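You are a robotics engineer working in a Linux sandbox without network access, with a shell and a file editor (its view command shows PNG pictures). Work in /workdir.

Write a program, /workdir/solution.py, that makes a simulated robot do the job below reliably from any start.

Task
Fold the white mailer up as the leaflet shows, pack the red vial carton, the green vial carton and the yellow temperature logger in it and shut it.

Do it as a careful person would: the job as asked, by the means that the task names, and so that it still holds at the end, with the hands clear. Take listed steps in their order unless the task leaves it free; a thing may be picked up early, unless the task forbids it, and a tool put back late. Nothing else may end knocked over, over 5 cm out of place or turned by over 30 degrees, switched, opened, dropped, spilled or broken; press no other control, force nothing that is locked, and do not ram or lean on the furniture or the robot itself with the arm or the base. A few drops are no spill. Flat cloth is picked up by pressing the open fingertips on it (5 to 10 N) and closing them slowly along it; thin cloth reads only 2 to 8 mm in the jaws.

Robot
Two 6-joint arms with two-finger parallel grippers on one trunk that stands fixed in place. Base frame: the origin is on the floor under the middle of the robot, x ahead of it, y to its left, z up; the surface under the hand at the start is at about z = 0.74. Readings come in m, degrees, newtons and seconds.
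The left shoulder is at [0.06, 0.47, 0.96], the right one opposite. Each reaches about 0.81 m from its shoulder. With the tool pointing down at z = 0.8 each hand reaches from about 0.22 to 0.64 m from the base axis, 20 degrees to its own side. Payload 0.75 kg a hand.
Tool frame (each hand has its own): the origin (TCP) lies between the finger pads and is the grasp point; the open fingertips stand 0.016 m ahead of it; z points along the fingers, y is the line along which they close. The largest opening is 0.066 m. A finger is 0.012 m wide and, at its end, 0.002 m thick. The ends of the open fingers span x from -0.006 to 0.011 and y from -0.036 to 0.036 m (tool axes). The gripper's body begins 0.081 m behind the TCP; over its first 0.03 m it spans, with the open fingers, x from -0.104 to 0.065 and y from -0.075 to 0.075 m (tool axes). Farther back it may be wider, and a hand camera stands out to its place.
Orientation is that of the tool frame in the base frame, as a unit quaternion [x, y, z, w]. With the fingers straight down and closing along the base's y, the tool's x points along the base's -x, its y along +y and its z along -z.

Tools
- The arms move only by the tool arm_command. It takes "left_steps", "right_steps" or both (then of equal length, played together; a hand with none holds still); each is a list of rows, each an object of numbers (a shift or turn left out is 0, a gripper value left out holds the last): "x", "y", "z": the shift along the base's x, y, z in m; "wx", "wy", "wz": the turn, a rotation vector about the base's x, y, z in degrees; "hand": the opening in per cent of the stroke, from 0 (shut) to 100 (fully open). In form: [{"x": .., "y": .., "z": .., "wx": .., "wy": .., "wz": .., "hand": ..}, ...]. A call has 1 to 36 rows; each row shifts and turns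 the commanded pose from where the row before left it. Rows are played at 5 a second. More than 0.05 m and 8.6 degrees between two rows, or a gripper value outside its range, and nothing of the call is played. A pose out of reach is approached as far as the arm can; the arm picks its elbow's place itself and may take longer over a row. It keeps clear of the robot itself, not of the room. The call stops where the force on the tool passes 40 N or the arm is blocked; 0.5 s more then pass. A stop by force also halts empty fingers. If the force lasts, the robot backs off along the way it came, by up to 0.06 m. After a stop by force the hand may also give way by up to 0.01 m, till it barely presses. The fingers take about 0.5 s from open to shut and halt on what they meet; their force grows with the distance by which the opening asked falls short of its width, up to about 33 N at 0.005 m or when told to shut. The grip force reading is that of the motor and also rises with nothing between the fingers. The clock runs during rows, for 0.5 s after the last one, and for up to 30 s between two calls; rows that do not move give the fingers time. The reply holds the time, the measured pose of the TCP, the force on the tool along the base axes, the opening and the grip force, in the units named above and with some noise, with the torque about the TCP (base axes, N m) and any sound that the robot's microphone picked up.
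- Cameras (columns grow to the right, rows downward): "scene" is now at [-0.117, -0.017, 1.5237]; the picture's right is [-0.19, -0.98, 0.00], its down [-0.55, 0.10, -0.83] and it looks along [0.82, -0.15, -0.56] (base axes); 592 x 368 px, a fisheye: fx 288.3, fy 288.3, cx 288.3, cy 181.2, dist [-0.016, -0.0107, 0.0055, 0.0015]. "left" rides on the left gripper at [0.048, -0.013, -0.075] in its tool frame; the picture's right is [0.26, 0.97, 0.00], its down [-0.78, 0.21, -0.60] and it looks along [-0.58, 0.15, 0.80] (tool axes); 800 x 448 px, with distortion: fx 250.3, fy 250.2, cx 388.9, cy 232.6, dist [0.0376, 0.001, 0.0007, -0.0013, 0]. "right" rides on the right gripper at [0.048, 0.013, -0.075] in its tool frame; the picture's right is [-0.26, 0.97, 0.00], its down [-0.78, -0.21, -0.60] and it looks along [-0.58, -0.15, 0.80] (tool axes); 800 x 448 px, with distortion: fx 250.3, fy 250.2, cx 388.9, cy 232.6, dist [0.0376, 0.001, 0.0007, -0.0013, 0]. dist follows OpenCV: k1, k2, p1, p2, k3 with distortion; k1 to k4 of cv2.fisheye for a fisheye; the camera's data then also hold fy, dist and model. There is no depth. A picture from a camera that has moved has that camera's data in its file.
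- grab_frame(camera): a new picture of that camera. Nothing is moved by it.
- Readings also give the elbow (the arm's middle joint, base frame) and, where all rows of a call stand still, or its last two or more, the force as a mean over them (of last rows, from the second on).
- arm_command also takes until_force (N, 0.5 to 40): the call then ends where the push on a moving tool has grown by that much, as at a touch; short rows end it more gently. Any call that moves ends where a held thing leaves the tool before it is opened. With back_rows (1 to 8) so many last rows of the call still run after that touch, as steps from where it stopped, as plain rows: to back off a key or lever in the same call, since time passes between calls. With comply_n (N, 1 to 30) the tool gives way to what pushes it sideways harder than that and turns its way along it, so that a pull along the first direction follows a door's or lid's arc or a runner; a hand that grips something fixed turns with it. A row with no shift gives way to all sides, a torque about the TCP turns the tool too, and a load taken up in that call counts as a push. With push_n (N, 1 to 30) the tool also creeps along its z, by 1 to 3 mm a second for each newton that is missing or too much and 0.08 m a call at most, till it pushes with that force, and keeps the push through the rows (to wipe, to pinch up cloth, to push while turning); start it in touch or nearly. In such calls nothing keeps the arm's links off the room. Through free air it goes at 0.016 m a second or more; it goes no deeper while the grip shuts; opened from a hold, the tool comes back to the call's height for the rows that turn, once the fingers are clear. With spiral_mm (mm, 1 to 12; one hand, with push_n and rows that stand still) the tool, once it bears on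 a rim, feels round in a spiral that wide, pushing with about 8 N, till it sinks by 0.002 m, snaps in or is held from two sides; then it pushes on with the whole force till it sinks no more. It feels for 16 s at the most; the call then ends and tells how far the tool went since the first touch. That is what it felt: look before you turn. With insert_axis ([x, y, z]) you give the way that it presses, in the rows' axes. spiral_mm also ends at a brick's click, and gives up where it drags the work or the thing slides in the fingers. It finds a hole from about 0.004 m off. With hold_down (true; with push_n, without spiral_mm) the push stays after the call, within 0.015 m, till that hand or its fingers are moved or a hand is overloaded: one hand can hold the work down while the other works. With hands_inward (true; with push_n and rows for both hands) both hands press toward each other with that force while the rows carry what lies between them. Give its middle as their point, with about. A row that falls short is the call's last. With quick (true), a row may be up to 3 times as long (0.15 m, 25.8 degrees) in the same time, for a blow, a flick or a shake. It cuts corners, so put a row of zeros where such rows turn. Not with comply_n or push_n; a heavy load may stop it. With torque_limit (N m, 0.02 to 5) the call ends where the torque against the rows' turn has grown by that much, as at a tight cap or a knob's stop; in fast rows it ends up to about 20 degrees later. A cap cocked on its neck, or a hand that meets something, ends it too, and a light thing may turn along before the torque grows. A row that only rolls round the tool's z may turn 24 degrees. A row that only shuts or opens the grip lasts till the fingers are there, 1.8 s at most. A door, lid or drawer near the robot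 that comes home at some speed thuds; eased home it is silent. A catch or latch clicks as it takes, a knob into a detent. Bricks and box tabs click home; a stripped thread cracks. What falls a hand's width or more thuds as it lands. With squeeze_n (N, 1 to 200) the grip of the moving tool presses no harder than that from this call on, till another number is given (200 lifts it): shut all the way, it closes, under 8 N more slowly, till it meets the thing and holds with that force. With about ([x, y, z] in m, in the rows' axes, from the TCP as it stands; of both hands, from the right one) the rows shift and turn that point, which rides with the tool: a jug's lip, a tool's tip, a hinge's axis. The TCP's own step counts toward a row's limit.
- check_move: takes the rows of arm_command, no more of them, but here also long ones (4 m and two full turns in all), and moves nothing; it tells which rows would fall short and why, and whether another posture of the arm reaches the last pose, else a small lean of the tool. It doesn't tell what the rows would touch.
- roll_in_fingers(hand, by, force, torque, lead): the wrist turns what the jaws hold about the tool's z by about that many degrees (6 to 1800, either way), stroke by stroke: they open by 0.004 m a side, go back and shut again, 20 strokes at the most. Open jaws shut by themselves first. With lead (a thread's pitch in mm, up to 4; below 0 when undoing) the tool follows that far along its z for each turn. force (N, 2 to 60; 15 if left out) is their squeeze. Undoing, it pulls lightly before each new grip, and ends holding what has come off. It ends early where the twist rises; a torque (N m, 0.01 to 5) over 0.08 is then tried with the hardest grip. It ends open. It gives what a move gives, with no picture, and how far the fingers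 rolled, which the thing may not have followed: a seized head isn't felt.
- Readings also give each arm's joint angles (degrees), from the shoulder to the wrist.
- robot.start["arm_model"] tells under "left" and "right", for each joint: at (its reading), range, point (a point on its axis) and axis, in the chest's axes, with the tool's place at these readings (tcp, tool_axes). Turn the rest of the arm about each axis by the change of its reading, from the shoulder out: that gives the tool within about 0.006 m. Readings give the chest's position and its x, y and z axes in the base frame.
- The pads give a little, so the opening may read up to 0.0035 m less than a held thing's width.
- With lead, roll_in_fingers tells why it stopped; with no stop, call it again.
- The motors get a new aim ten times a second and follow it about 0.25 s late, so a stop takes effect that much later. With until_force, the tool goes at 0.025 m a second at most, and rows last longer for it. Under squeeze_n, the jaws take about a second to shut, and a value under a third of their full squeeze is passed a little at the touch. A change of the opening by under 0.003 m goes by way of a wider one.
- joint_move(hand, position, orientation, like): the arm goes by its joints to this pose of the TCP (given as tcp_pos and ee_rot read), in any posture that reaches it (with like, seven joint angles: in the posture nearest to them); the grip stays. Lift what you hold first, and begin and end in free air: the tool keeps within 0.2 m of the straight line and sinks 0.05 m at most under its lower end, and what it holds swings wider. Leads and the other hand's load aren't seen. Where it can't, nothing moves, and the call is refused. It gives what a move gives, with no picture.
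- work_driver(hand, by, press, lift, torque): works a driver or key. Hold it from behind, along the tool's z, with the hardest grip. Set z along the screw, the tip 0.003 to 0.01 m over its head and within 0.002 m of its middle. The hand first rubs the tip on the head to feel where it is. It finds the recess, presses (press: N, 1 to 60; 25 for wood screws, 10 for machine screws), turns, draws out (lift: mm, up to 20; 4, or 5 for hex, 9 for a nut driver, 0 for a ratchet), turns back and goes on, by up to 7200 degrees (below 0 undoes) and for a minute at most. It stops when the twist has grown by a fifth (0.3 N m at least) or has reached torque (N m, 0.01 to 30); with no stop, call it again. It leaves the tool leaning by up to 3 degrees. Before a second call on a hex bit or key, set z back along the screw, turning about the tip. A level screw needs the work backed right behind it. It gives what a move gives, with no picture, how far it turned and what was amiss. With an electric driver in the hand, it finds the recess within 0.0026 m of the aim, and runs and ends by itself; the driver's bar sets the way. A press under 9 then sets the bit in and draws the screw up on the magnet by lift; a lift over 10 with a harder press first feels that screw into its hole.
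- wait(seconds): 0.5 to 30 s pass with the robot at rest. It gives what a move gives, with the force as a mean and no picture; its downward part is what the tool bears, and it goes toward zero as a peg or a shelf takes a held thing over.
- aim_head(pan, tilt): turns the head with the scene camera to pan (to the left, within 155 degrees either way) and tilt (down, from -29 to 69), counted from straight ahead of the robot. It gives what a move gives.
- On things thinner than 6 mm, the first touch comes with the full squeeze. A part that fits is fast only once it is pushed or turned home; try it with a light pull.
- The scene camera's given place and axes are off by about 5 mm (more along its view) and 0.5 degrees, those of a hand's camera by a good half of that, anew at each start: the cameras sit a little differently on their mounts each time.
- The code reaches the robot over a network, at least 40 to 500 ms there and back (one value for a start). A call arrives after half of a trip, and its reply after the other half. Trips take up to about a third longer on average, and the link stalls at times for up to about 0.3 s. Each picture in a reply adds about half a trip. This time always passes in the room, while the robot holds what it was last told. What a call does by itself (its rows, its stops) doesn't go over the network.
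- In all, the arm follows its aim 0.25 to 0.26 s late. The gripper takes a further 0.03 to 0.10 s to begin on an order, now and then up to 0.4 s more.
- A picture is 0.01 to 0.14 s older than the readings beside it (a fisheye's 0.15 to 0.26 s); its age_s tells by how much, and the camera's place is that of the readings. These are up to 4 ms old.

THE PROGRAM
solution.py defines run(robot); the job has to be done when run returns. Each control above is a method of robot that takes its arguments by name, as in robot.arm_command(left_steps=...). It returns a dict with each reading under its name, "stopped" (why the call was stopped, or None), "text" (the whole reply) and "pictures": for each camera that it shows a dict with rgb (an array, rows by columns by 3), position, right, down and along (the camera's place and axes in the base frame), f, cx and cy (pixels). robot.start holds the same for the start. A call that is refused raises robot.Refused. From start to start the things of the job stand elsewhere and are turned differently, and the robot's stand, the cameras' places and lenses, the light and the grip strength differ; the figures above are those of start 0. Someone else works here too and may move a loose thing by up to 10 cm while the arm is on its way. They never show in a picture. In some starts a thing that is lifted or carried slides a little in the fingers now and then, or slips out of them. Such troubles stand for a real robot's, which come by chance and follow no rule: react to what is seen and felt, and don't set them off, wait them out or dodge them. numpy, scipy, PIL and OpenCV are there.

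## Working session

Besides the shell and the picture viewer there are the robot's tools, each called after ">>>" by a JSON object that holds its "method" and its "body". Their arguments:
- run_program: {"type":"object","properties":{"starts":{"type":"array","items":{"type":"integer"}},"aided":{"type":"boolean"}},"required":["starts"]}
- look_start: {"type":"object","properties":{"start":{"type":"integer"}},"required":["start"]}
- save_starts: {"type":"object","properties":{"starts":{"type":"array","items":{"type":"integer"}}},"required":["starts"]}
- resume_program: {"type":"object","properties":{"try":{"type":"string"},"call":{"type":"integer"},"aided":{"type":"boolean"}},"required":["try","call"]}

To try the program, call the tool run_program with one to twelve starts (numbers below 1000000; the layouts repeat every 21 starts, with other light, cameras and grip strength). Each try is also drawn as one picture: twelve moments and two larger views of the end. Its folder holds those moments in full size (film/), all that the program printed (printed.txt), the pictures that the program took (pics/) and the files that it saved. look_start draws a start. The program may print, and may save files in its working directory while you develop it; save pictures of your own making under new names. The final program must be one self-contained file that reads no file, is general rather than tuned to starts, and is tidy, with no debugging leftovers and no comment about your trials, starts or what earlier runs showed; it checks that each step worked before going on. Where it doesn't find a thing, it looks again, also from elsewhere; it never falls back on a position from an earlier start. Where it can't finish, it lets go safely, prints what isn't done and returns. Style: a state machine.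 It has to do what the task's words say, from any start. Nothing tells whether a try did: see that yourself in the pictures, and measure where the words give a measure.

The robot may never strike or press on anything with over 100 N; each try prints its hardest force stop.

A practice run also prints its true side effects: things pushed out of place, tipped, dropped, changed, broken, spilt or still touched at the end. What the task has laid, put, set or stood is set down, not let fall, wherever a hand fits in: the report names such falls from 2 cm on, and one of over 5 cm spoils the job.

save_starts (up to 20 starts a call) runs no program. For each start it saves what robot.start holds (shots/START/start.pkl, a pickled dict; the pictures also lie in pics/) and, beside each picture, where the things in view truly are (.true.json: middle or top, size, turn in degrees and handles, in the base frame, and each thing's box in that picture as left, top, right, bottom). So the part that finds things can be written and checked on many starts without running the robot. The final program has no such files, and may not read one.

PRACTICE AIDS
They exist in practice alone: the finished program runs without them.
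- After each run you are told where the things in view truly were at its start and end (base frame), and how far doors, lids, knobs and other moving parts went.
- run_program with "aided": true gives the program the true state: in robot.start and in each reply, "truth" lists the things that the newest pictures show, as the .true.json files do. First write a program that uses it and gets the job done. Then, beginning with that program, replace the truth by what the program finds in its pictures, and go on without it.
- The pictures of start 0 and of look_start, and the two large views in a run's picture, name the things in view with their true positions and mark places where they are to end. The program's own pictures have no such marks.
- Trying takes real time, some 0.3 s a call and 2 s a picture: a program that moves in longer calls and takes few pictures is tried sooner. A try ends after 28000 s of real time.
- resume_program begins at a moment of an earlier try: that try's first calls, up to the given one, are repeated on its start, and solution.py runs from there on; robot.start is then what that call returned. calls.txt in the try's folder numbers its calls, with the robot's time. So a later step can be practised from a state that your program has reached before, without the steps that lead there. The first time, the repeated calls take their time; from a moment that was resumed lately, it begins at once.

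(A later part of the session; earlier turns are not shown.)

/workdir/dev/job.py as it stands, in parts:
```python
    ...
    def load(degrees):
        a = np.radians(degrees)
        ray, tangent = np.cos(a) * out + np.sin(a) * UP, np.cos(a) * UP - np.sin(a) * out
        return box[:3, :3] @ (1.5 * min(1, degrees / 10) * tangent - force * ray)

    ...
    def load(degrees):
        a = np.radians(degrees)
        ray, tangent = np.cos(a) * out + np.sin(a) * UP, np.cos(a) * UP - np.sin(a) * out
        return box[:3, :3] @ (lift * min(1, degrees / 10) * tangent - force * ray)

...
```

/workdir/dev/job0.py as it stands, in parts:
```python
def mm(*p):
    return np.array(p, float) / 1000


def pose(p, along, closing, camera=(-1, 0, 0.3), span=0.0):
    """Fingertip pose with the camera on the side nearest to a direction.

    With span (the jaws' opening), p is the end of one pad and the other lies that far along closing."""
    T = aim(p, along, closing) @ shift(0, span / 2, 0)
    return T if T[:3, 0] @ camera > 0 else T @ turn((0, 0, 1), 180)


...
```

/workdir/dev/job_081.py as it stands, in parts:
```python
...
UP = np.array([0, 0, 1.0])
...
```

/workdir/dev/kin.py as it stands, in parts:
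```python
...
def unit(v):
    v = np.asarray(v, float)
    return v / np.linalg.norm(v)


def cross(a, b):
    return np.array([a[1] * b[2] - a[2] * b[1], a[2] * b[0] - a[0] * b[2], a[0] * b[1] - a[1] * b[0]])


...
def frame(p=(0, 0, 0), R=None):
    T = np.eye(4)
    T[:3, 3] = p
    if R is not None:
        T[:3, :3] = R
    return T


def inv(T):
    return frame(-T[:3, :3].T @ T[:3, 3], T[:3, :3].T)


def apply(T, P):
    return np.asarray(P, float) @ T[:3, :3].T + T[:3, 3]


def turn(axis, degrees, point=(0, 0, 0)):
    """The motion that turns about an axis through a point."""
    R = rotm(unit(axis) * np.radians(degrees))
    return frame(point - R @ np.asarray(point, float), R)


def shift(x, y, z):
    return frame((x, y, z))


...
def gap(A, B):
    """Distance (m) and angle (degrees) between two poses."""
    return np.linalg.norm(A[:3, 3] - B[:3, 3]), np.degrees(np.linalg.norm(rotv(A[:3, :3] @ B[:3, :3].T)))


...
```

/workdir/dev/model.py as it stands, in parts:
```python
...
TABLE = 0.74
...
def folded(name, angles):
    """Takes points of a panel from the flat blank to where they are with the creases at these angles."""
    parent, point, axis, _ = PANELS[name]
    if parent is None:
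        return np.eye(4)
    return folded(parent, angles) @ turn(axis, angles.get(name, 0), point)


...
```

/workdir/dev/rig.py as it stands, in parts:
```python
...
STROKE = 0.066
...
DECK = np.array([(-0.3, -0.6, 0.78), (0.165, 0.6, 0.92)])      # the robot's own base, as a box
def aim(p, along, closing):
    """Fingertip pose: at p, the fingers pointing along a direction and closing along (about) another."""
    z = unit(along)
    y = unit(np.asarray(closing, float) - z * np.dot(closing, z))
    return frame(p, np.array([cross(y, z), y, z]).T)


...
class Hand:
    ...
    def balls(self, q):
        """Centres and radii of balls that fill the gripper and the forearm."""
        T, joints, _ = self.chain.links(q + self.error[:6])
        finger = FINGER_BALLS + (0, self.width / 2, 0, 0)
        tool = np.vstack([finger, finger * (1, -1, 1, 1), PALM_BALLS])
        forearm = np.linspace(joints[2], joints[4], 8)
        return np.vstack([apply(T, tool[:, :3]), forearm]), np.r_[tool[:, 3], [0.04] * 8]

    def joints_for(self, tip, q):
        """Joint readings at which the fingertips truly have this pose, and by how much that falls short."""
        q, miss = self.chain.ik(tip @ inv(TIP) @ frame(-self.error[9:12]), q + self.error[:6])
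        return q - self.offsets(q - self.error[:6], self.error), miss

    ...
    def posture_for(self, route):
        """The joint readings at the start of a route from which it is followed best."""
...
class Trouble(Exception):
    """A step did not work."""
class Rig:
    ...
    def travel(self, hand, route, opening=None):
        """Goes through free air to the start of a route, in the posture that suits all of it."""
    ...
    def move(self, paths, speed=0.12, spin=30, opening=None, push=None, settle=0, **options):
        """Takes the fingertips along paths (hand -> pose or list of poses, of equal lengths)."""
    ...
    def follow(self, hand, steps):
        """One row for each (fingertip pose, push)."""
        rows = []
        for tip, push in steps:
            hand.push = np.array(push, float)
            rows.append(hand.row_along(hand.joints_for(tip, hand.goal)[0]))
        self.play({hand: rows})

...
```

```bash
cd /workdir; for r in 049 051 053 065 069 071 076; do echo "== $r"; awk '/^def run\(robot\)/{p=1} p' runs/${r}_start0/solution.py | cut -c1-220; done; python3 - <<'EOF'
import cv2,numpy as np
ims=[cv2.resize(cv2.imread(f'/workdir/shots/{i}/pics/000_scene.png')[60:330,100:500],None,fx=0.75,fy=0.75,interpolation=cv2.INTER_AREA) for i in range(1,21)]
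cv2.imwrite('/workdir/v/a.png',np.vstack([np.hstack(ims[i:i+4]) for i in range(0,20,4)]))
EOF
```

```text
== 049
def run(robot):
  try:
    rig,_=make_rig(robot); L,R=rig.left,rig.right
    rig.angles={}
    survey(rig)
    checkpoint(rig,'survey')
    drag(rig,on_table(0.34,-0.04,-10))
    rig.move({h:shift(0,h.sign*0.08,0.05)@h.aimed for h in (L,R)})
    sync(rig)
    checkpoint(rig,'drag')
    pop_ear(rig,'back',L,R); sync(rig,L)
    crease_wall(rig,'back',L,R); sync(rig,L); sync(rig)
    checkpoint(rig,'back')
    slide(rig,on_table(0.375,-0.04,-8),140); sync(rig)
    checkpoint(rig,'slid')
    pop_ear(rig,'front',L,R); sync(rig,L)
    crease_wall(rig,'front',L,R); sync(rig,L); sync(rig)
    checkpoint(rig,'front')
  finally: debug_save()

== 051
def run(robot):
  try:
    rig,_=make_rig(robot); L,R=rig.left,rig.right
    rig.move({R: frame(rig.box[:3, :3] @ mm(10, -170, 30)) @ R.aimed}); sync(rig)
    slide(rig,on_table(0.365,-0.04,-8),152); sync(rig)
    checkpoint(rig,'slid')
    bend_lid(rig,L,R); sync(rig,R); sync(rig)
    checkpoint(rig,'bent')
    pop_ear(rig,'front',L,R); sync(rig,L)
    crease_wall(rig,'front',L,R); sync(rig,L); sync(rig)
    checkpoint(rig,'front')
  finally: debug_save()

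== 053
def run(robot):
  try:
    rig,_=make_rig(robot); L,R=rig.left,rig.right
    slide(rig,on_table(0.39,-0.04,-3),140); sync(rig)
    checkpoint(rig,'slid')
    stand_inside(rig,R,25); report(rig,f'in {R.width}',R,R); sync(rig)
    fold_ear(rig,'front',L,91); sync(rig,L)
    fold_ear(rig,'back',L,91); sync(rig,L)
    rig.grip({R:0.03}); let_go(rig,R,mm(0,-25,110)); rig.park(R)
    stand_inside(rig,L); report(rig,f'in {L.width}',L,L); sync(rig)
    checkpoint(rig,'lears')
    fold_ear(rig,'front',R,91); sync(rig,R)
    fold_ear(rig,'back',R,91); sync(rig,R); sync(rig)
    checkpoint(rig,'ears')
  finally: debug_save()

== 065
def run(robot):
  try:
    rig,_=make_rig(robot); L,R=rig.left,rig.right
    rig.park(L); rig.park(R); sync(rig)
    rig.items=[true_item(rig,n) for n in ('red vial carton','green vial carton','yellow temperature logger')]
    carry(rig,L,rig.items[1],on_table(0.54,0.29,0),0.04)
    carry(rig,L,rig.items[0],on_table(0.54,0.36,0),0.04)
    rig.park(L)
    stand_inside(rig,R,25); sync(rig)
    checkpoint(rig,'staged')
    fold_ear(rig,'front',L,91); sync(rig,L)
    fold_ear(rig,'back',L,90); sync(rig,L)
    leave_inside(rig,R); rig.park(R)
    stand_inside(rig,L); sync(rig)
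    fold_ear(rig,'front',R,91); sync(rig,R)
    fold_ear(rig,'back',R,90); sync(rig,R)
    checkpoint(rig,'ears')
    roll_side(rig,R); sync(rig,R)
    press_ridge(rig,R); sync(rig,R)
    rig.park(R)
    checkpoint(rig,'right')
    leave_inside(rig,L); rig.park(L)
    stand_inside(rig,R,25); sync(rig)
    checkpoint(rig,'swapped')
    roll_side(rig,L); sync(rig,L)
    press_ridge(rig,L); sync(rig,L)
    rig.park(L); leave_inside(rig,R); rig.park(R); sync(rig)
    checkpoint(rig,'tray')
  finally: debug_save()

== 069
def run(robot):
  try:
    rig,_=make_rig(robot); L,R=rig.left,rig.right
    leave_inside(rig,L); sync(rig,L); stand_inside(rig,L,38,0.04,0.052); sync(rig,R)
    checkpoint(rig,'square')
    roll_side(rig,R); sync(rig,R)
    press_ridge(rig,R); sync(rig,R)
    rig.park(R)
    checkpoint(rig,'right')
    leave_inside(rig,L); rig.park(L)
    stand_inside(rig,R,25,0.04); sync(rig)
    checkpoint(rig,'swapped')
    roll_side(rig,L); sync(rig,L)
    press_ridge(rig,L); sync(rig,L)
    rig.park(L); leave_inside(rig,R); rig.park(R); sync(rig)
    checkpoint(rig,'tray')
  finally: debug_save()

== 071
def run(robot):
  try:
    rig,_=make_rig(robot); L,R=rig.left,rig.right
    sync(rig)
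    stand_inside(rig,L,25,0.04); sync(rig)
    roll_side(rig,R); sync(rig,R)
    rig.park(R); leave_inside(rig,L); rig.park(L); sync(rig)
    checkpoint(rig,'tray')
  finally: debug_save()

== 076
def run(robot):
  try:
    rig,_=make_rig(robot); L,R=rig.left,rig.right
    sync(rig)
    items=[true_item(rig,n) for n in ('yellow temperature logger','green vial carton','red vial carton')]
    for item,h,v in zip(items,(R,L,L),(0,-41,41)):
        pack(rig,h,item,v); rig.park(h); sync(rig)
    print([(t['name'],apply(inv(rig.box),t['centre'])*1e3,t['yaw']) for t in rig.last_truth if t['name'] in [i.name for i in items]])
    checkpoint(rig,'packed')
    hold_ridge(rig,L); sync(rig,L)
    close_lid(rig,R); rig.park(R); let_go(rig,L,mm(0,60,30)); rig.park(L); sync(rig)
    checkpoint(rig,'shut')
  finally: debug_save()
```

View /workdir/v/a.png

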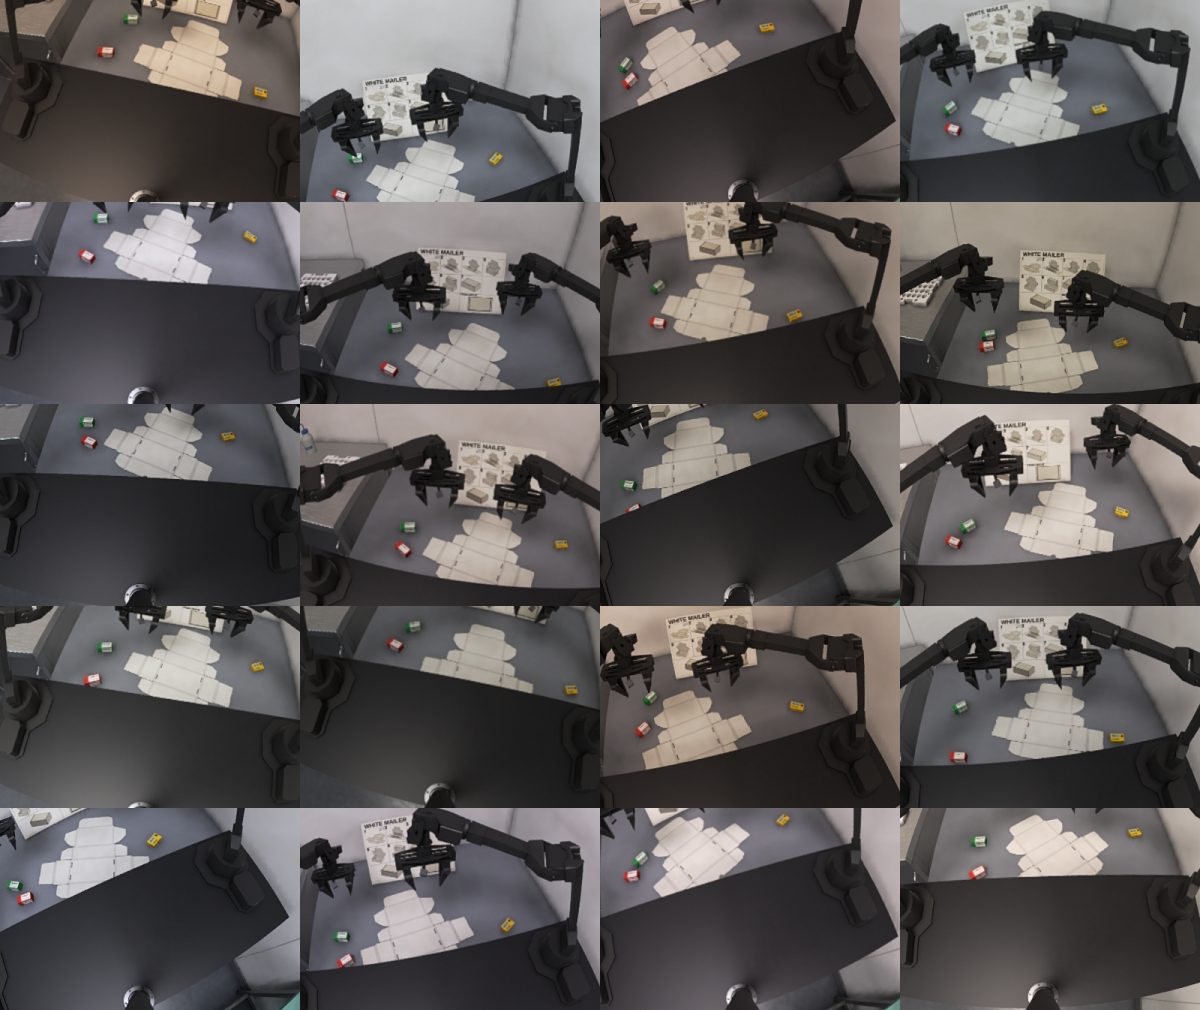

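```bash
cd /workdir; python3 - <<'EOF'
import pickle,cv2,numpy as np
def crop(e):
    im=np.asarray(e['pic']['rgb'])[...,::-1]
    if e['cam']=='scene': return cv2.resize(im[115:235,200:400],None,fx=2,fy=2,interpolation=cv2.INTER_CUBIC)
    return cv2.resize(im,(400,240),interpolation=cv2.INTER_AREA)
out=[]
for r,sel in (('051',[1,3,4,-2,-1]),('066',[1,3,4,8]),('071',[0,4,-1]),('075',[0,-2,-1])):
    L=pickle.load(open(f'runs/{r}_start0/log.pkl','rb')); print(r,[e['cam'][0] for e in L])
    out+=[crop(L[i]) for i in sel]
cv2.imwrite('v/a.png',np.vstack([np.hstack(out[i:i+3]) for i in range(0,15,3)]))
EOF
```

```text
051 ['s', 's', 'l', 'l', 'l', 'l', 'r', 's', 'l', 'l', 'l', 'l', 's', 's', 's', 'l', 'l', 'l', 'l', 'l', 's']
066 ['s', 's', 'l', 'l', 's', 's', 'l', 'l', 's', 's', 's', 'r', 'r', 's', 's', 'r', 'r', 'r', 'r', 'r', 'r', 'r', 'r', 'r', 'r', 'r', 'r', 'r', 'r', 'r', 'r', 'r', 'r', 's', 'l', 'l', 'l', 'l', 'l', 'l', 'l', 'l', 'l', 'l', 'l', 'l', 'l', 'l', 'l', 'l', 's']
071 ['s', 's', 'r', 'r', 'r', 'r', 'r', 'r', 'r', 'r', 'r', 'r', 'r', 'r', 'r', 's']
075 ['s', 's', 'l', 'l', 'l', 's', 'r', 'r', 's', 'l', 'l', 's', 'l', 'l', 's', 'l']
```

View /workdir/v/a.png

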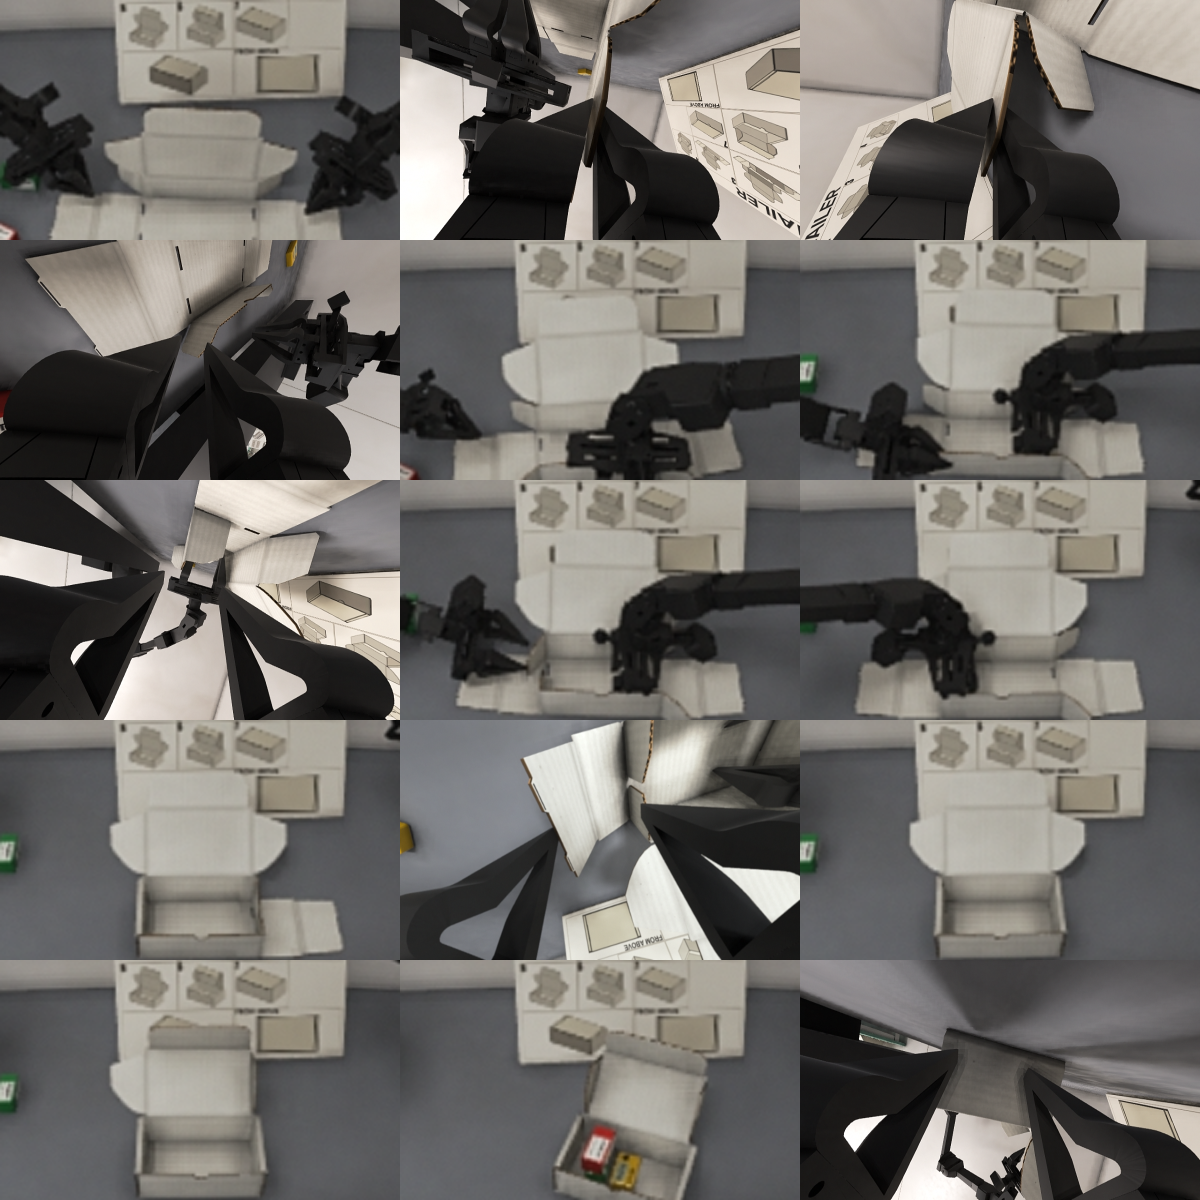

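```bash
cd /workdir; cat tools/build.py tools/common.py tools/takes.py tools/mont.py; mkdir -p old; cp dev/*.py old/; rm dev/e?.py dev/lib0.py dev/job_081.py
cat > dev/moves.py <<'EOF'


# ---------------------------------------------------------------- holding and sliding the mailer
# Lengths that pass through mm(), and those in the tables of keys, are millimetres in the mailer's frame.

def press_down(rig, hand, at, width, force):
    """Lowers the fingertips on the card, along poses given by their height, and presses."""
    rig.travel(hand, [at(40) @ shift(0, 0, -0.05), at(40), at(5)], width)
    rig.move({hand: [at(40), at(5.5)]}, speed=0.08, settle=1)
    rig.move({hand: at(5)}, speed=0.001, push={hand: -force * UP})


def hold(rig, hand, p, along, closing=None, width=0.03, force=10):
    """Holds the card down at a point with both fingertips."""
    closing = cross(along, UP) if closing is None else closing
    press_down(rig, hand, lambda z: rig.box @ pose(mm(*p, z), along, closing, UP), width, force)


def let_go(rig, hand, away):
    """Stops pressing and draws the hand off."""
    rig.move({hand: hand.aimed})
    lifted = shift(0, 0, 0.008) @ hand.aimed
    rig.move({hand: [lifted, frame(rig.box[:3, :3] @ away) @ lifted]}, speed=0.1)


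def stand_inside(rig, hand, v, width, square=False):
    """Holds the floor down, with the backs of the fingers as stops for the front and back walls."""
    hold(rig, hand, (0, hand.sign * v), (0, -hand.sign * 0.25, -1), (1, 0, 0), min(width, 0.03), 4)
    if square:
        rig.grip({hand: 0.052})
    if abs(width - hand.opening) > 0.002:
        rig.grip({hand: width})
    rig.move({hand: shift(0, 0, -0.0002) @ hand.aimed}, speed=0.0005, push={hand: -13 * UP})


def leave_inside(rig, hand, goal=None):
    """Ends the hold on the floor, after sliding the mailer to a goal if there is one."""
    if goal is not None:
        there = goal @ inv(rig.box) @ hand.aimed
        rig.move({hand: hand.aimed}, push={hand: -7 * UP})
        rig.move({hand: there}, speed=0.04, push={hand: 2.5 * unit((there - hand.aimed)[:3, 3] + 1e-6) - 7 * UP})
        rig.box = goal
    rig.move({hand: hand.aimed})
    if hand.opening > 0.033:
        rig.grip({hand: 0.03})
    let_go(rig, hand, mm(0, hand.sign * 25, 110))


def slide(rig, goal, spots):
    """Presses each hand on its spot of the card and slides the mailer to a goal."""
    def at(hand, box, z):
        return pose(apply(box, np.r_[spots[hand][:2], z / 1000]), (-0.1, -0.7 * hand.sign, -1), (0, 1, 0))

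    for hand in spots:
        rig.travel(hand, [at(hand, rig.box, 80), at(hand, rig.box, 3), at(hand, goal, 3)], 0)
    rig.move({h: at(h, rig.box, 5) for h in spots}, speed=0.07, settle=1)
    rig.move({h: at(h, rig.box, 4) for h in spots}, speed=0.003, push={h: -7 * UP for h in spots})
    push = {h: 2.5 * unit((at(h, goal, 0) - at(h, rig.box, 0))[:3, 3] + 1e-6) - 7 * UP for h in spots}
    rig.move({h: at(h, goal, 4) for h in spots}, speed=0.04, push=push)
    rig.move({h: shift(0, 0, 0.003) @ h.tip for h in spots})
    rig.move({h: at(h, goal, 80) for h in spots}, speed=0.1)
    rig.box = goal


# ---------------------------------------------------------------- lifting a flat flap

class Rub:
    """One pad rubbing up the edge of a flat flap, which friction takes along."""

    def __init__(self, rig, hand, u, v, length):
        self.rig, self.hand, self.length = rig, hand, length
        self.hinge, self.out = mm(u, hand.sign * v, 0.6), np.array([0, hand.sign, 0.0])

    def ray(self, degrees):
        return np.cos(np.radians(degrees)) * self.out + np.sin(np.radians(degrees)) * UP

    def at(self, degrees, beyond):
        p = self.hinge + (self.length + beyond) / 1000 * self.ray(degrees)
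        return self.rig.box @ pose(p, -0.15 * self.out - UP, UP - self.out, (-1, 0, 0), STROKE)

    def load(self, degrees, lift):
        return self.rig.box[:3, :3] @ (lift * min(1, degrees / 10) * self.ray(degrees + 90) - 7 * self.ray(degrees))

    def come(self):
        self.rig.travel(self.hand, [shift(0, 0, 0.09) @ self.at(0, 20), self.at(0, 0), self.at(50, 0)], STROKE)

    def stroke(self, steps):
        rig, hand = self.rig, self.hand
        rig.move({hand: shift(0, 0, 0.012) @ self.at(0, 8)})
        rig.move({hand: self.at(0, 6)}, speed=0.04, settle=2)
        rig.follow(hand, steps)
        rig.move({hand: self.at(25, 15)}, speed=0.07)


def rub_ear(rig, wall, hand):
    """Lifts an ear of the front or back wall off the table, far enough for a finger to get under it."""
    rub, down = Rub(rig, hand, FACING[wall] * 84, 90, 49), -1.5 * UP
    at, load = rub.at, lambda degrees: rub.load(degrees, 1.5)
    rub.come()
    for _ in range(2):
        rub.stroke([(at(0, 2), down), (at(0, -2), down), (at(0, -2), load(0) / 2 + down), (at(0, -2), load(0)),
                    (at(22, -3.5), load(22)), (at(45, -5), load(45)), (at(55, -10), load(45) / 2), (at(55, -10), 0 * UP)])
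    rig.move({hand: shift(0, 0, 0.09) @ at(0, 20)})


def rub_side(rig, hand):
    """Lifts a side flap off the table, turning it about its innermost crease."""
    rub, down = Rub(rig, hand, 0, 93.2, 131), -2 * UP
    at, load = rub.at, lambda degrees: rub.load(degrees, 2)
    rub.come()
    rub.stroke([(at(0, 4), down), (at(0, -1), down), (at(0, -1), load(0) / 2 + down), (at(0, -1), load(0) + down / 2)]
               + [(at(45 * t, -1 - 2 * t), load(45 * t) * (1 - t * t / 2)) for t in (0.2, 0.45, 0.72, 1)]
               + [(at(45, -3), 0 * UP)])


# ---------------------------------------------------------------- the front and back walls

def hold_wall(rig, wall, hand):
    hold(rig, hand, (FACING[wall] * 82, hand.sign * 35), (-0.2, -hand.sign * 0.3, -1))


def ear_grip(box, wall, s, degrees):
    """Fingertips on an ear, next to its crease, with the wall at an angle."""
    panel, along = folded(wall, {wall: degrees}), unit((0, -s * 0.72, -0.69))
    normal = unit(cross(panel[:3, 0], along))
    p = apply(panel, mm(FACING[wall] * 103, s * 90, 1.5)) + 0.009 * cross(panel[:3, 0], normal)
    return box @ aim(p, along, normal)


def pinch_ear(rig, wall, hand):
    """Slips one finger under the raised ear of a flat wall and shuts the jaws on it."""
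    s, f = hand.sign, FACING[wall]

    def under(v, z, width, u=88):
        p = mm(f * u, s * v, z) + width / 2 * unit((0, -s * 0.69, 0.72))
        return rig.box @ frame(p, ear_grip(np.eye(4), wall, s, 0)[:3, :3])

    arc = [ear_grip(rig.box, wall, s, a) for a in range(0, 161, 10)]
    entry = [under(190, 80, STROKE), under(158, 12, STROKE), under(150, 5, STROKE)]
    rig.travel(hand, entry + arc + [arc[15] @ shift(0, 0, -0.1)], STROKE)
    rig.move({hand: entry[1:]}, speed=0.08, settle=1)
    rig.move({hand: [under(130, 5, STROKE), under(120, 12, STROKE)]}, speed=0.04)
    rig.move({hand: under(104, 4, 0.028, 103)}, speed=0.02, opening={hand: 0.028})
    rig.move({hand: arc[0]}, speed=0.008, opening={hand: 0.006})
    rig.grip({hand: 0})


def lay_wall_over(rig, wall, hand, helper):
    """Turns a wall over toward the floor by its pinched ear, while the helper holds a side flap."""
    hold(rig, helper, (FACING[wall] * -10, helper.sign * 150), (-0.3, hand.sign * 0.55, -0.78))
    rig.follow(hand, [(ear_grip(rig.box, wall, hand.sign, a), -UP * np.interp(a, (60, 120, 170), (0, 4, 12)))
                      for a in range(6, 151, 6)])
    rig.angles.update({wall: 147, f'{hand.side} {wall} ear': -38, f'{helper.side} {wall} ear': -27})
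    let_go(rig, helper, mm(0, helper.sign * 20, 90))


def press_wall(rig, wall, hand, holder):
    """Takes over a wall that the holder has laid over, presses it toward the floor and lets it rise."""
    s, f = hand.sign, FACING[wall]

    def on(degrees, off=0):
        p = apply(folded(wall, {wall: degrees}), mm(f * 108, s * 15, -off))
        return rig.box @ pose(p, (-0.3 * (wall == 'back'), -s * 0.15, -1), (0, 1, 0), (-f, 0, 0))

    away = frame(rig.box[:3, :3] @ mm(f * 45, 0, 20)) @ on(100)
    rig.travel(hand, [shift(0, 0, 0.06) @ on(142), on(142), on(165), on(100), away], 0.02)
    rig.move({hand: on(142, 5)}, speed=0.06)
    rig.follow(hand, [(on(144), -4 * UP), (on(148), -10 * UP)])
    rig.move({holder: holder.tip})
    rig.grip({holder: 0.02})
    rig.move({holder: holder.aimed @ shift(0, 0, -0.1)})
    for a, force in ((153, 14), (157, 17), (160, 19)):
        rig.follow(hand, [(on(a), -force * UP)] * 2)
    rig.follow(hand, [(on(a), -max(0, a - 135) / 3 * UP) for a in range(155, 99, -8)])
    rig.move({hand: away}, speed=0.06)
    if wall == 'back':
        rig.move({hand: frame(rig.box[:3, :3] @ mm(10, s * 170, 30)) @ away})
    rig.angles.update({wall: 95, f'left {wall} ear': -38, f'right {wall} ear': -38})


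def bend_lid_back(rig, hand):
    """Bends the upright lid back, out of the way, by one of its wings."""
    def grip(lid):
        panel, along = folded('lid', {'back': 94, 'lid': lid}), unit((0, -hand.sign * 0.9, -0.43))
        normal = unit(cross(panel[:3, 0], along))
        p = apply(panel, mm(170, hand.sign * 82, 1.5)) + 0.008 * cross(panel[:3, 0], normal)
        return rig.box @ aim(p, along, normal)

    arc, back = [grip(lid) for lid in range(0, -104, -5)], shift(0, 0, -0.085)
    rig.travel(hand, [arc[0] @ back] + arc + [arc[10] @ back], 0.04)
    rig.move({hand: arc[0]}, speed=0.06, settle=1)
    rig.grip({hand: 0})
    rig.move({hand: arc[1:]}, speed=0.05)
    rig.move({hand: arc[:9:-1]}, speed=0.06)
    rig.grip({hand: 0.04})
    rig.move({hand: arc[10] @ back})
    rig.angles.update({'back': 89, 'lid': -45, hand.side + ' wing': 8})


# ---------------------------------------------------------------- ears and wings
# One finger stays outside the parent panel while the other goes round the crease and lays the flap flat on it.

def wrap_key(panel, s, u, along, v, inner, outer, force=0):
    """A key for jaws that reach along a panel from its side, their pads so far inside and outside of it."""
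    f = np.sign(u)
    tip = panel @ pose(mm(u, s * v, 1.5 + (inner + outer) / 2), (-f * along, -s, 0), UP, camera=(-f, 0, 0))
    return tip, (inner - outer) / 1000, -s * force * panel[:3, 1]


# distance from the crease of the wall, then v, inner pad, outer pad and push
EAR = [(110, 190, -52, -52), (50, 160, -52, -52), (28, 112, -52, -52), (28, 124, -20, -20), (28, 126, 12, -12),
       (28, 111, 34, -12), (28, 88, 40, -10, 3), (28, 74, 38, -8, 6), (28, 67, 29, -6, 6), (28, 68, 14, -5, 2),
       (28, 70, 0, 0), (28, 70, 0, 0), (28, 73, 26, 0), (25, 80, 40, 2), (25, 82, 43, 4), (25, 100, 40, 0),
       (90, 160, 37, -10)]
# turn of the lid, then as above
WING = [(0, 190, -30, -30), (0, 150, -20, -20), (0, 122, -14, -14), (12, 122, 4, -14), (22, 114, 24, -14),
        (22, 100, 36, -14), (15, 80, 42, -10, 3), (5, 66, 40, -8, 6), (0, 57, 30, -6, 6), (0, 56, 14, -5, 2),
        (0, 58, 0, 0), (0, 58, 0, 0), (0, 62, 26, 0), (0, 72, 44, -2), (0, 78, 50, -2), (0, 100, 50, -4),
        (0, 160, 45, -12)]


def wrap(rig, hand, keys):
    rig.travel(hand, [key[0] for key in keys], 0)
    rig.stroke(hand, keys[1:3], speed=0.08)
    rig.stroke(hand, keys[3:12])
    rig.stroke(hand, keys[12:], speed=0.07)


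def fold_ear(rig, wall, hand):
    panel = rig.box @ folded(wall, {wall: 90.5})
    wrap(rig, hand, [wrap_key(panel, hand.sign, FACING[wall] * (54 + h), 0.49, *key) for h, *key in EAR])
    rig.angles.update({wall: 90, f'{hand.side} {wall} ear': 91})


def fold_wing(rig, hand):
    lid = lambda more: rig.box @ folded('lid', {'back': 90, 'lid': rig.angles['lid'] + more})
    wrap(rig, hand, [wrap_key(lid(more), hand.sign, 175, 0.32, *key) for more, *key in WING])
    rig.angles[hand.side + ' wing'] = 91


def fold_tuck(rig, hand):
    """Pinches the tuck flap from its side and creases it, no more than leaves it spring enough to hold the lid."""
    def grip(tuck):
        panel = folded('tuck', {'back': 90, 'lid': rig.angles['lid'], 'tuck': tuck})
        return rig.box @ panel @ pose(mm(244, hand.sign * 58, 1.5), (-0.3, -hand.sign, 0), UP, (-1, 0, 0))

    arc, back = [grip(a) for a in np.linspace(0, 125, 14)], shift(0, 0, -0.05)
    rig.travel(hand, [arc[0] @ back] + arc + [arc[6] @ back], 0.03)
    rig.move({hand: arc[0]}, speed=0.06, settle=1)
    rig.grip({hand: 0})
    rig.move({hand: arc[1:]}, speed=0.05)
    rig.move({hand: arc[:5:-1]}, speed=0.06)
    rig.grip({hand: 0.03})
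    rig.move({hand: arc[6] @ back})
    rig.angles['tuck'] = 56


# ---------------------------------------------------------------- the side walls

def side_key(box, s, v, z, lean, width):
    """A key with the outer fingertip at (v, z), the hand leaning outward."""
    c, n = np.cos(np.radians(lean)), np.sin(np.radians(lean))
    return box @ pose(mm(0, s * v, z), (0, -s * n, -c), (0, -s * c, n), span=width / 1000), width / 1000, 0 * UP


def roll_key(box, s, angle, r, lean):
    """A key with the outer fingertip at the side wall and the inner one on the rolled part, r from its crease."""
    half, a, b = np.radians([angle / 2, angle, lean])
    v = 93.2 - 6.8 * np.sin(half) - r * np.sin(a) + 2.5 * np.cos(a)
    z = 64.6 + 6.8 * np.cos(half) + r * np.cos(a) + 2.5 * np.sin(a)
    width = (95.5 - v) / np.cos(b)
    return side_key(box, s, 95.5, z - width * np.sin(b), lean, width)


LIFT = [(262, 70, 56, 66), (240, 8, 59, 66), (180, 7, 59, 66), (176, 20, 59, 66), (162, 42, 57, 66), (140, 60, 54, 66),
        (116, 70, 50, 66), (150, 58, 52, 66), (215, 62, 52, 66), (240, 70, 52, 0)]
SWEEP = [(230, 24, 50, 0), (180, 28, 50, 0), (158, 55, 50, 0), (128, 75, 45, 0), (97, 82, 42, 0)]
ROLL = [(30, 12, 42), (60, 17, 42), (90, 23, 38), (120, 32, 27), (145, 40, 14)]
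SQUEEZE = [(98, 26, -4, 32), (98, 17, -4, 24), (97.5, 18, -4, 12), (92, 18, -4, 0)]


def side_keys(rig, hand):
    lift, sweep, squeeze = ([side_key(rig.box, hand.sign, *key) for key in keys] for keys in (LIFT, SWEEP, SQUEEZE))
    return lift, sweep, [roll_key(rig.box, hand.sign, *key) for key in ROLL], squeeze


def lift_side(rig, hand):
    """Slips a finger under a side flap that stands off the table and creases the outer wall."""
    lift, sweep, roll, squeeze = side_keys(rig, hand)
    rig.travel(hand, [key[0] for key in lift + sweep + roll + squeeze], STROKE)
    rig.move({hand: lift[1][0]}, settle=1)
    rig.stroke(hand, lift[2:7], speed=0.05)
    rig.stroke(hand, lift[7:], speed=0.08)
    rig.angles[hand.side + ' outer'] = 32


def roll_side(rig, hand):
    """Stands the outer wall up, rolls the inner wall over the ears and draws its tabs into the floor."""
    lift, sweep, roll, squeeze = side_keys(rig, hand)
    rig.travel(hand, [key[0] for key in lift[-1:] + sweep + roll + squeeze], 0)
    rig.stroke(hand, sweep, speed=0.06)
    for _ in range(2):
        rig.heard = ''
        rig.stroke(hand, roll[:-1])
        rig.stroke(hand, roll[-1:] + squeeze[:2])
        rig.stroke(hand, squeeze[2:])
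        rig.grip({hand: 0})
        rig.grip({hand: 0}, squeeze_n=12)
        for z, force in ((15, 5), (13, 8), (12, 10)):
            rig.follow(hand, [(side_key(rig.box, hand.sign, 92, z, -4, 0)[0], -force * UP)] * 2)
            if 'click' in rig.heard:
                break
        rig.move({hand: shift(0, 0, 0.004) @ hand.tip})
        rig.grip({hand: 0.024}, squeeze_n=200)
        if 'click' in rig.heard:
            break
        roll = roll[2:]
        rig.stroke(hand, squeeze[:1] + roll[::-1], speed=0.06)
    rig.move({hand: side_key(rig.box, hand.sign, 102, 100, 0, 24)[0]})
    rig.angles.update({f'{hand.side} {name}': a for name, a in (('outer', 90), ('top', 81), ('inner', 98))})


# ---------------------------------------------------------------- shutting the lid

def hold_ridge(rig, hand):
    """Lays both fingers across the top of a side wall, where they also stop the lid's wing, and presses."""
    at = lambda z: rig.box @ pose(mm(-22, hand.sign * 76, z), (0, -hand.sign * 0.92, -0.39), (1, 0, 0), -UP)
    rig.travel(hand, [at(95) @ shift(0, 0, -0.05), at(95), at(70)], 0.025)
    rig.move({hand: [at(85), at(71)]}, speed=0.08, settle=2)
    rig.move({hand: at(69)}, speed=0.004, push={hand: -8 * UP})


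def leave_ridge(rig, hand):
    rig.move({hand: hand.aimed})
    rig.move({hand: shift(0, 0, 0.003) @ hand.aimed})
    rig.move({hand: frame(rig.box[:3, :3] @ mm(-5, hand.sign * 60, 20)) @ hand.aimed})


def back_up(rig, hand):
    """Lays the back of a finger against the back wall, as a stop."""
    along = (-0.45, -hand.sign * 0.75, -0.48)
    at = lambda u, z: rig.box @ pose(mm(u, hand.sign * 24, z), along, cross(along, UP), -UP)
    rig.travel(hand, [at(85, 80), at(68, 42), at(58, 42)], 0)
    rig.move({hand: at(68, 42)}, speed=0.08, settle=2)
    rig.move({hand: at(60, 42)}, speed=0.02)


def lid_key(box, s, lid, tuck, d, a, off, lean):
    """A key with the front fingertip on the tuck flap and the rear one off the lid's top, d and a from their crease."""
    along = unit((lean, -s * 0.825, -0.565))
    panels = [folded(name, {'back': 90, 'lid': lid, 'tuck': tuck}) for name in ('tuck', 'lid')]
    tips = contacts = np.array([apply(panels[0], mm(221.5 + d, -s * 10, 0)), apply(panels[1], mm(221.5 - a, 0, -off))])
    across = np.zeros(3)
    for _ in range(4):
        tips = contacts - [0.0053 * abs(across @ panel[:3, 2]) * panel[:3, 2] for panel in panels]
        tips[1, 1] -= (tips[1] - tips[0]) @ along / along[1]
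        across = cross(unit(tips[1] - tips[0]), along)
    width = np.linalg.norm(tips[1] - tips[0])
    return box @ pose(tips[0], along, tips[1] - tips[0], (0, s, 0), span=width), width, 0 * UP


RAISE = [(-45, 52, 27, -26, 25, -0.05), (-40, 72, 26, -18, 27, -0.05), (-25, 77, 25, -8, 24, -0.05),
         (-10, 79, 25, 8, 18, -0.05), (5, 80, 25, 20, 10, -0.05), (18, 80, 26, 26, 5, -0.05)]
CATCH = [(24, 82, 31, 28, 5, -0.05), (24, 92, 35, 30, 6, 0), (22, 105, 35, 30, 4, 0), (18, 116, 34, 30, 0, 0)]
ENTER = [(30, 117, 34, 30, 0, 0.05), (42, 118, 34, 31, 0, 0.15), (54, 119, 33, 32, 0, 0.25), (66, 119, 32, 33, 0, 0.3)]
SEAT = [(69, 102, 22, 33, 0, 0.3), (76, 60, 20, 33, 0, 0.2), (84, 30, 24, 30, 0, 0.15), (92, 15, 28, 28, 0, 0.1)]


def lid_keys(rig, hand, table):
    return [lid_key(rig.box, hand.sign, *key) for key in table]


def catch_tuck(rig, hand):
    """Presses on the tuck flap till the lid is up against the helper, then folds the flap in between the fingers."""
    keys = lid_keys(rig, hand, RAISE + CATCH + ENTER + SEAT)
    rig.travel(hand, [shift(0.02, 0, 0.04) @ keys[0][0]] + [key[0] for key in keys], keys[0][1])
    rig.move({hand: shift(0.012, 0, 0.004) @ keys[0][0]}, settle=1)
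    rig.stroke(hand, lid_keys(rig, hand, RAISE))
    rig.stroke(hand, lid_keys(rig, hand, CATCH))
    rig.angles.update(lid=22, tuck=110)


def seat_lid(rig, hand):
    """Swings the caught tuck flap in behind the front wall and presses the lid down."""
    rig.stroke(hand, lid_keys(rig, hand, ENTER))
    rig.stroke(hand, lid_keys(rig, hand, SEAT))
    rig.move({hand: shift(0, 0, 0.06) @ hand.aimed})
    rig.angles.update(lid=91, tuck=89)


# ---------------------------------------------------------------- the things to pack

def grip_on(place, item, end=0, roll=0):
    """Fingertips across a thing that lies at a place, the camera toward one of its ends."""
    return (place @ turn(UP, end) @ shift(0, 0, max(0.005, item.size[2] - 0.017)) @ turn((1, 0, 0), roll)
            @ pose((0, 0, 0), (0.25, 0, -1), (0, 1, 0), camera=(1, 0, 0)))


def route_of(hand, item, way, ends):
    """The route of the fingertips that takes a thing along a way, leaning off the robot's base as far as needed."""
    height = way[0][2, 3] - TABLE
    for lean in (0, 12, 22, 30):
        options = []
        for end in (0, 180):
            grasp = grip_on(item.pose, item, end, -lean * np.sign((item.pose @ turn(UP, end))[0, 1]))
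            for other in ends:
                route = [grasp @ shift(0, 0, -0.07), grasp, shift(0, 0, height) @ grasp]
                route += [grip_on(place, item, other) for place in way]
                try:
                    q = hand.posture_for(route)
                except Trouble:
                    continue
                centres, radii = hand.balls(hand.joints_for(grasp, q)[0])
                if (np.linalg.norm(centres - np.clip(centres, *DECK), axis=1) - radii).min() > 0.004:
                    options.append((gap(grasp, route[-1])[1] + 10 * np.abs(q - hand.q).sum(), len(options), route))
        if options:
            return min(options)[2]
    raise Trouble(f'the {hand.side} hand cannot reach the {item.name}')


def carry(rig, hand, item, way, ends=(0, 180)):
    """Takes a thing along a way and sets it down at its end."""
    for _ in range(3):
        _, grasp, *over, end = route = route_of(hand, item, way, ends)
        rig.travel(hand, route, item.size[1] + 0.02)
        before = item.pose
        sight_item(rig, item, hand)
        if gap(before, item.pose)[0] < 0.015 and gap(before, item.pose)[1] < 15:
            break
    _, grasp, *over, end = route_of(hand, item, way, ends)
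    rig.move({hand: grasp}, speed=0.08, settle=1)
    rig.grip({hand: 0}, squeeze_n=15)
    rig.move({hand: over}, settle=1)
    rig.move({hand: shift(0, 0, 0.012) @ end}, speed=0.06, settle=2)
    rig.move({hand: end}, speed=0.03)
    rig.grip({hand: item.size[1] + 0.006}, squeeze_n=200)
    rig.move({hand: [over[-1], over[-1] @ shift(0, 0, -0.03)]})
    item.pose = way[-1]
EOF
```

```text
import sys,base64,os
os.chdir('/workdir')
# build.py exp [ckpt file]
src=''.join(open(f'dev/{f}.py').read()+'\n' for f in open('dev/parts.txt').read().split()+['debug']+sys.argv[1].split(','))
if len(sys.argv)>2:
    src=src.replace('RESUME = None','RESUME = %r'%base64.b64encode(open(sys.argv[2],'rb').read()).decode())
open('solution.py','w').write(src); compile(src,'s','exec')
import sys,pickle,json,os
for f in open('/workdir/dev/parts.txt').read().split(): exec(compile(open(f'/workdir/dev/{f}.py').read(),f,'exec'))
np.set_printoptions(suppress=True,precision=2,linewidth=200)
exec(open('/workdir/tools/common.py').read())
np.set_printoptions(suppress=True,precision=1,linewidth=200)
st=pickle.load(open('/workdir/shots/0/start.pkl','rb')); H={s:Hand(s,st) for s in SIDES}
import glob
d=glob.glob(f'/workdir/runs/{sys.argv[1]}*')[0]; D=pickle.load(open(d+'/takes.pkl','rb'))
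if len(sys.argv)>2:
  for n,r in D:
    if int(sys.argv[3])<=n<=int(sys.argv[4]):
        c,q,F,M,aimed,tip,push=r[sys.argv[2]]; h=H[sys.argv[2]]; qc=h.chain.ik(c,q)[0]
        print(n,'tip',(tip[:3,3]-(0,0,.74))*1e3,'off',(tip-aimed)[:3,3]*1e3,'push',push,'F',F,'dq',np.degrees(qc-q),'q',np.degrees(q).round())
else:
  for s in SIDES:
    X=[];Y=[];h=H[s]
    for n,r in D:
        c,q,F,M,aimed,tip,push=r[s]; T,J=h.chain.jacobian(q); X.append(h.chain.ik(c,q)[0]-q); Y.append(-J.T@np.r_[F,M])
    X=np.array(X);Y=np.array(Y)
    for j in range(6):
        A=np.c_[X[:,j],np.ones(len(X))]; k=np.linalg.lstsq(A,Y[:,j],rcond=None)[0]; print(s,j,k,np.std(Y[:,j]-A@k).round(2),np.std(Y[:,j]).round(2))
import cv2,numpy as np,glob,sys,os
# usage: mont.py rundir pattern/list cols scale
d=sys.argv[1]; sel=sys.argv[2]; cols=int(sys.argv[3]); sc=float(sys.argv[4])
f=sorted(glob.glob(d+'/pics/*.png'))
f=[n for n in f if not os.path.basename(n).startswith('000')]
if sel!='all':
    if sel in('left','right','scene'): f=[n for n in f if sel in os.path.basename(n)]
    else: f=[f[i] for i in eval(sel)]
W,H=int(800*sc),int(448*sc); a=[]
for n in f:
    im=cv2.imread(n)
    if 'scene' in n: im=im[120:300,140:460]
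    else: im=im[::-1,::-1]
    im=cv2.resize(im,(W,H),interpolation=cv2.INTER_AREA if im.shape[1]>W else cv2.INTER_CUBIC)
    cv2.putText(im,os.path.basename(n)[:-4],(3,14),0,0.5,(0,255,255),1); a.append(im)
while len(a)%cols: a.append(a[0]*0)
cv2.imwrite('v/a.png',np.vstack([np.hstack(a[i:i+cols]) for i in range(0,len(a),cols)]))
```

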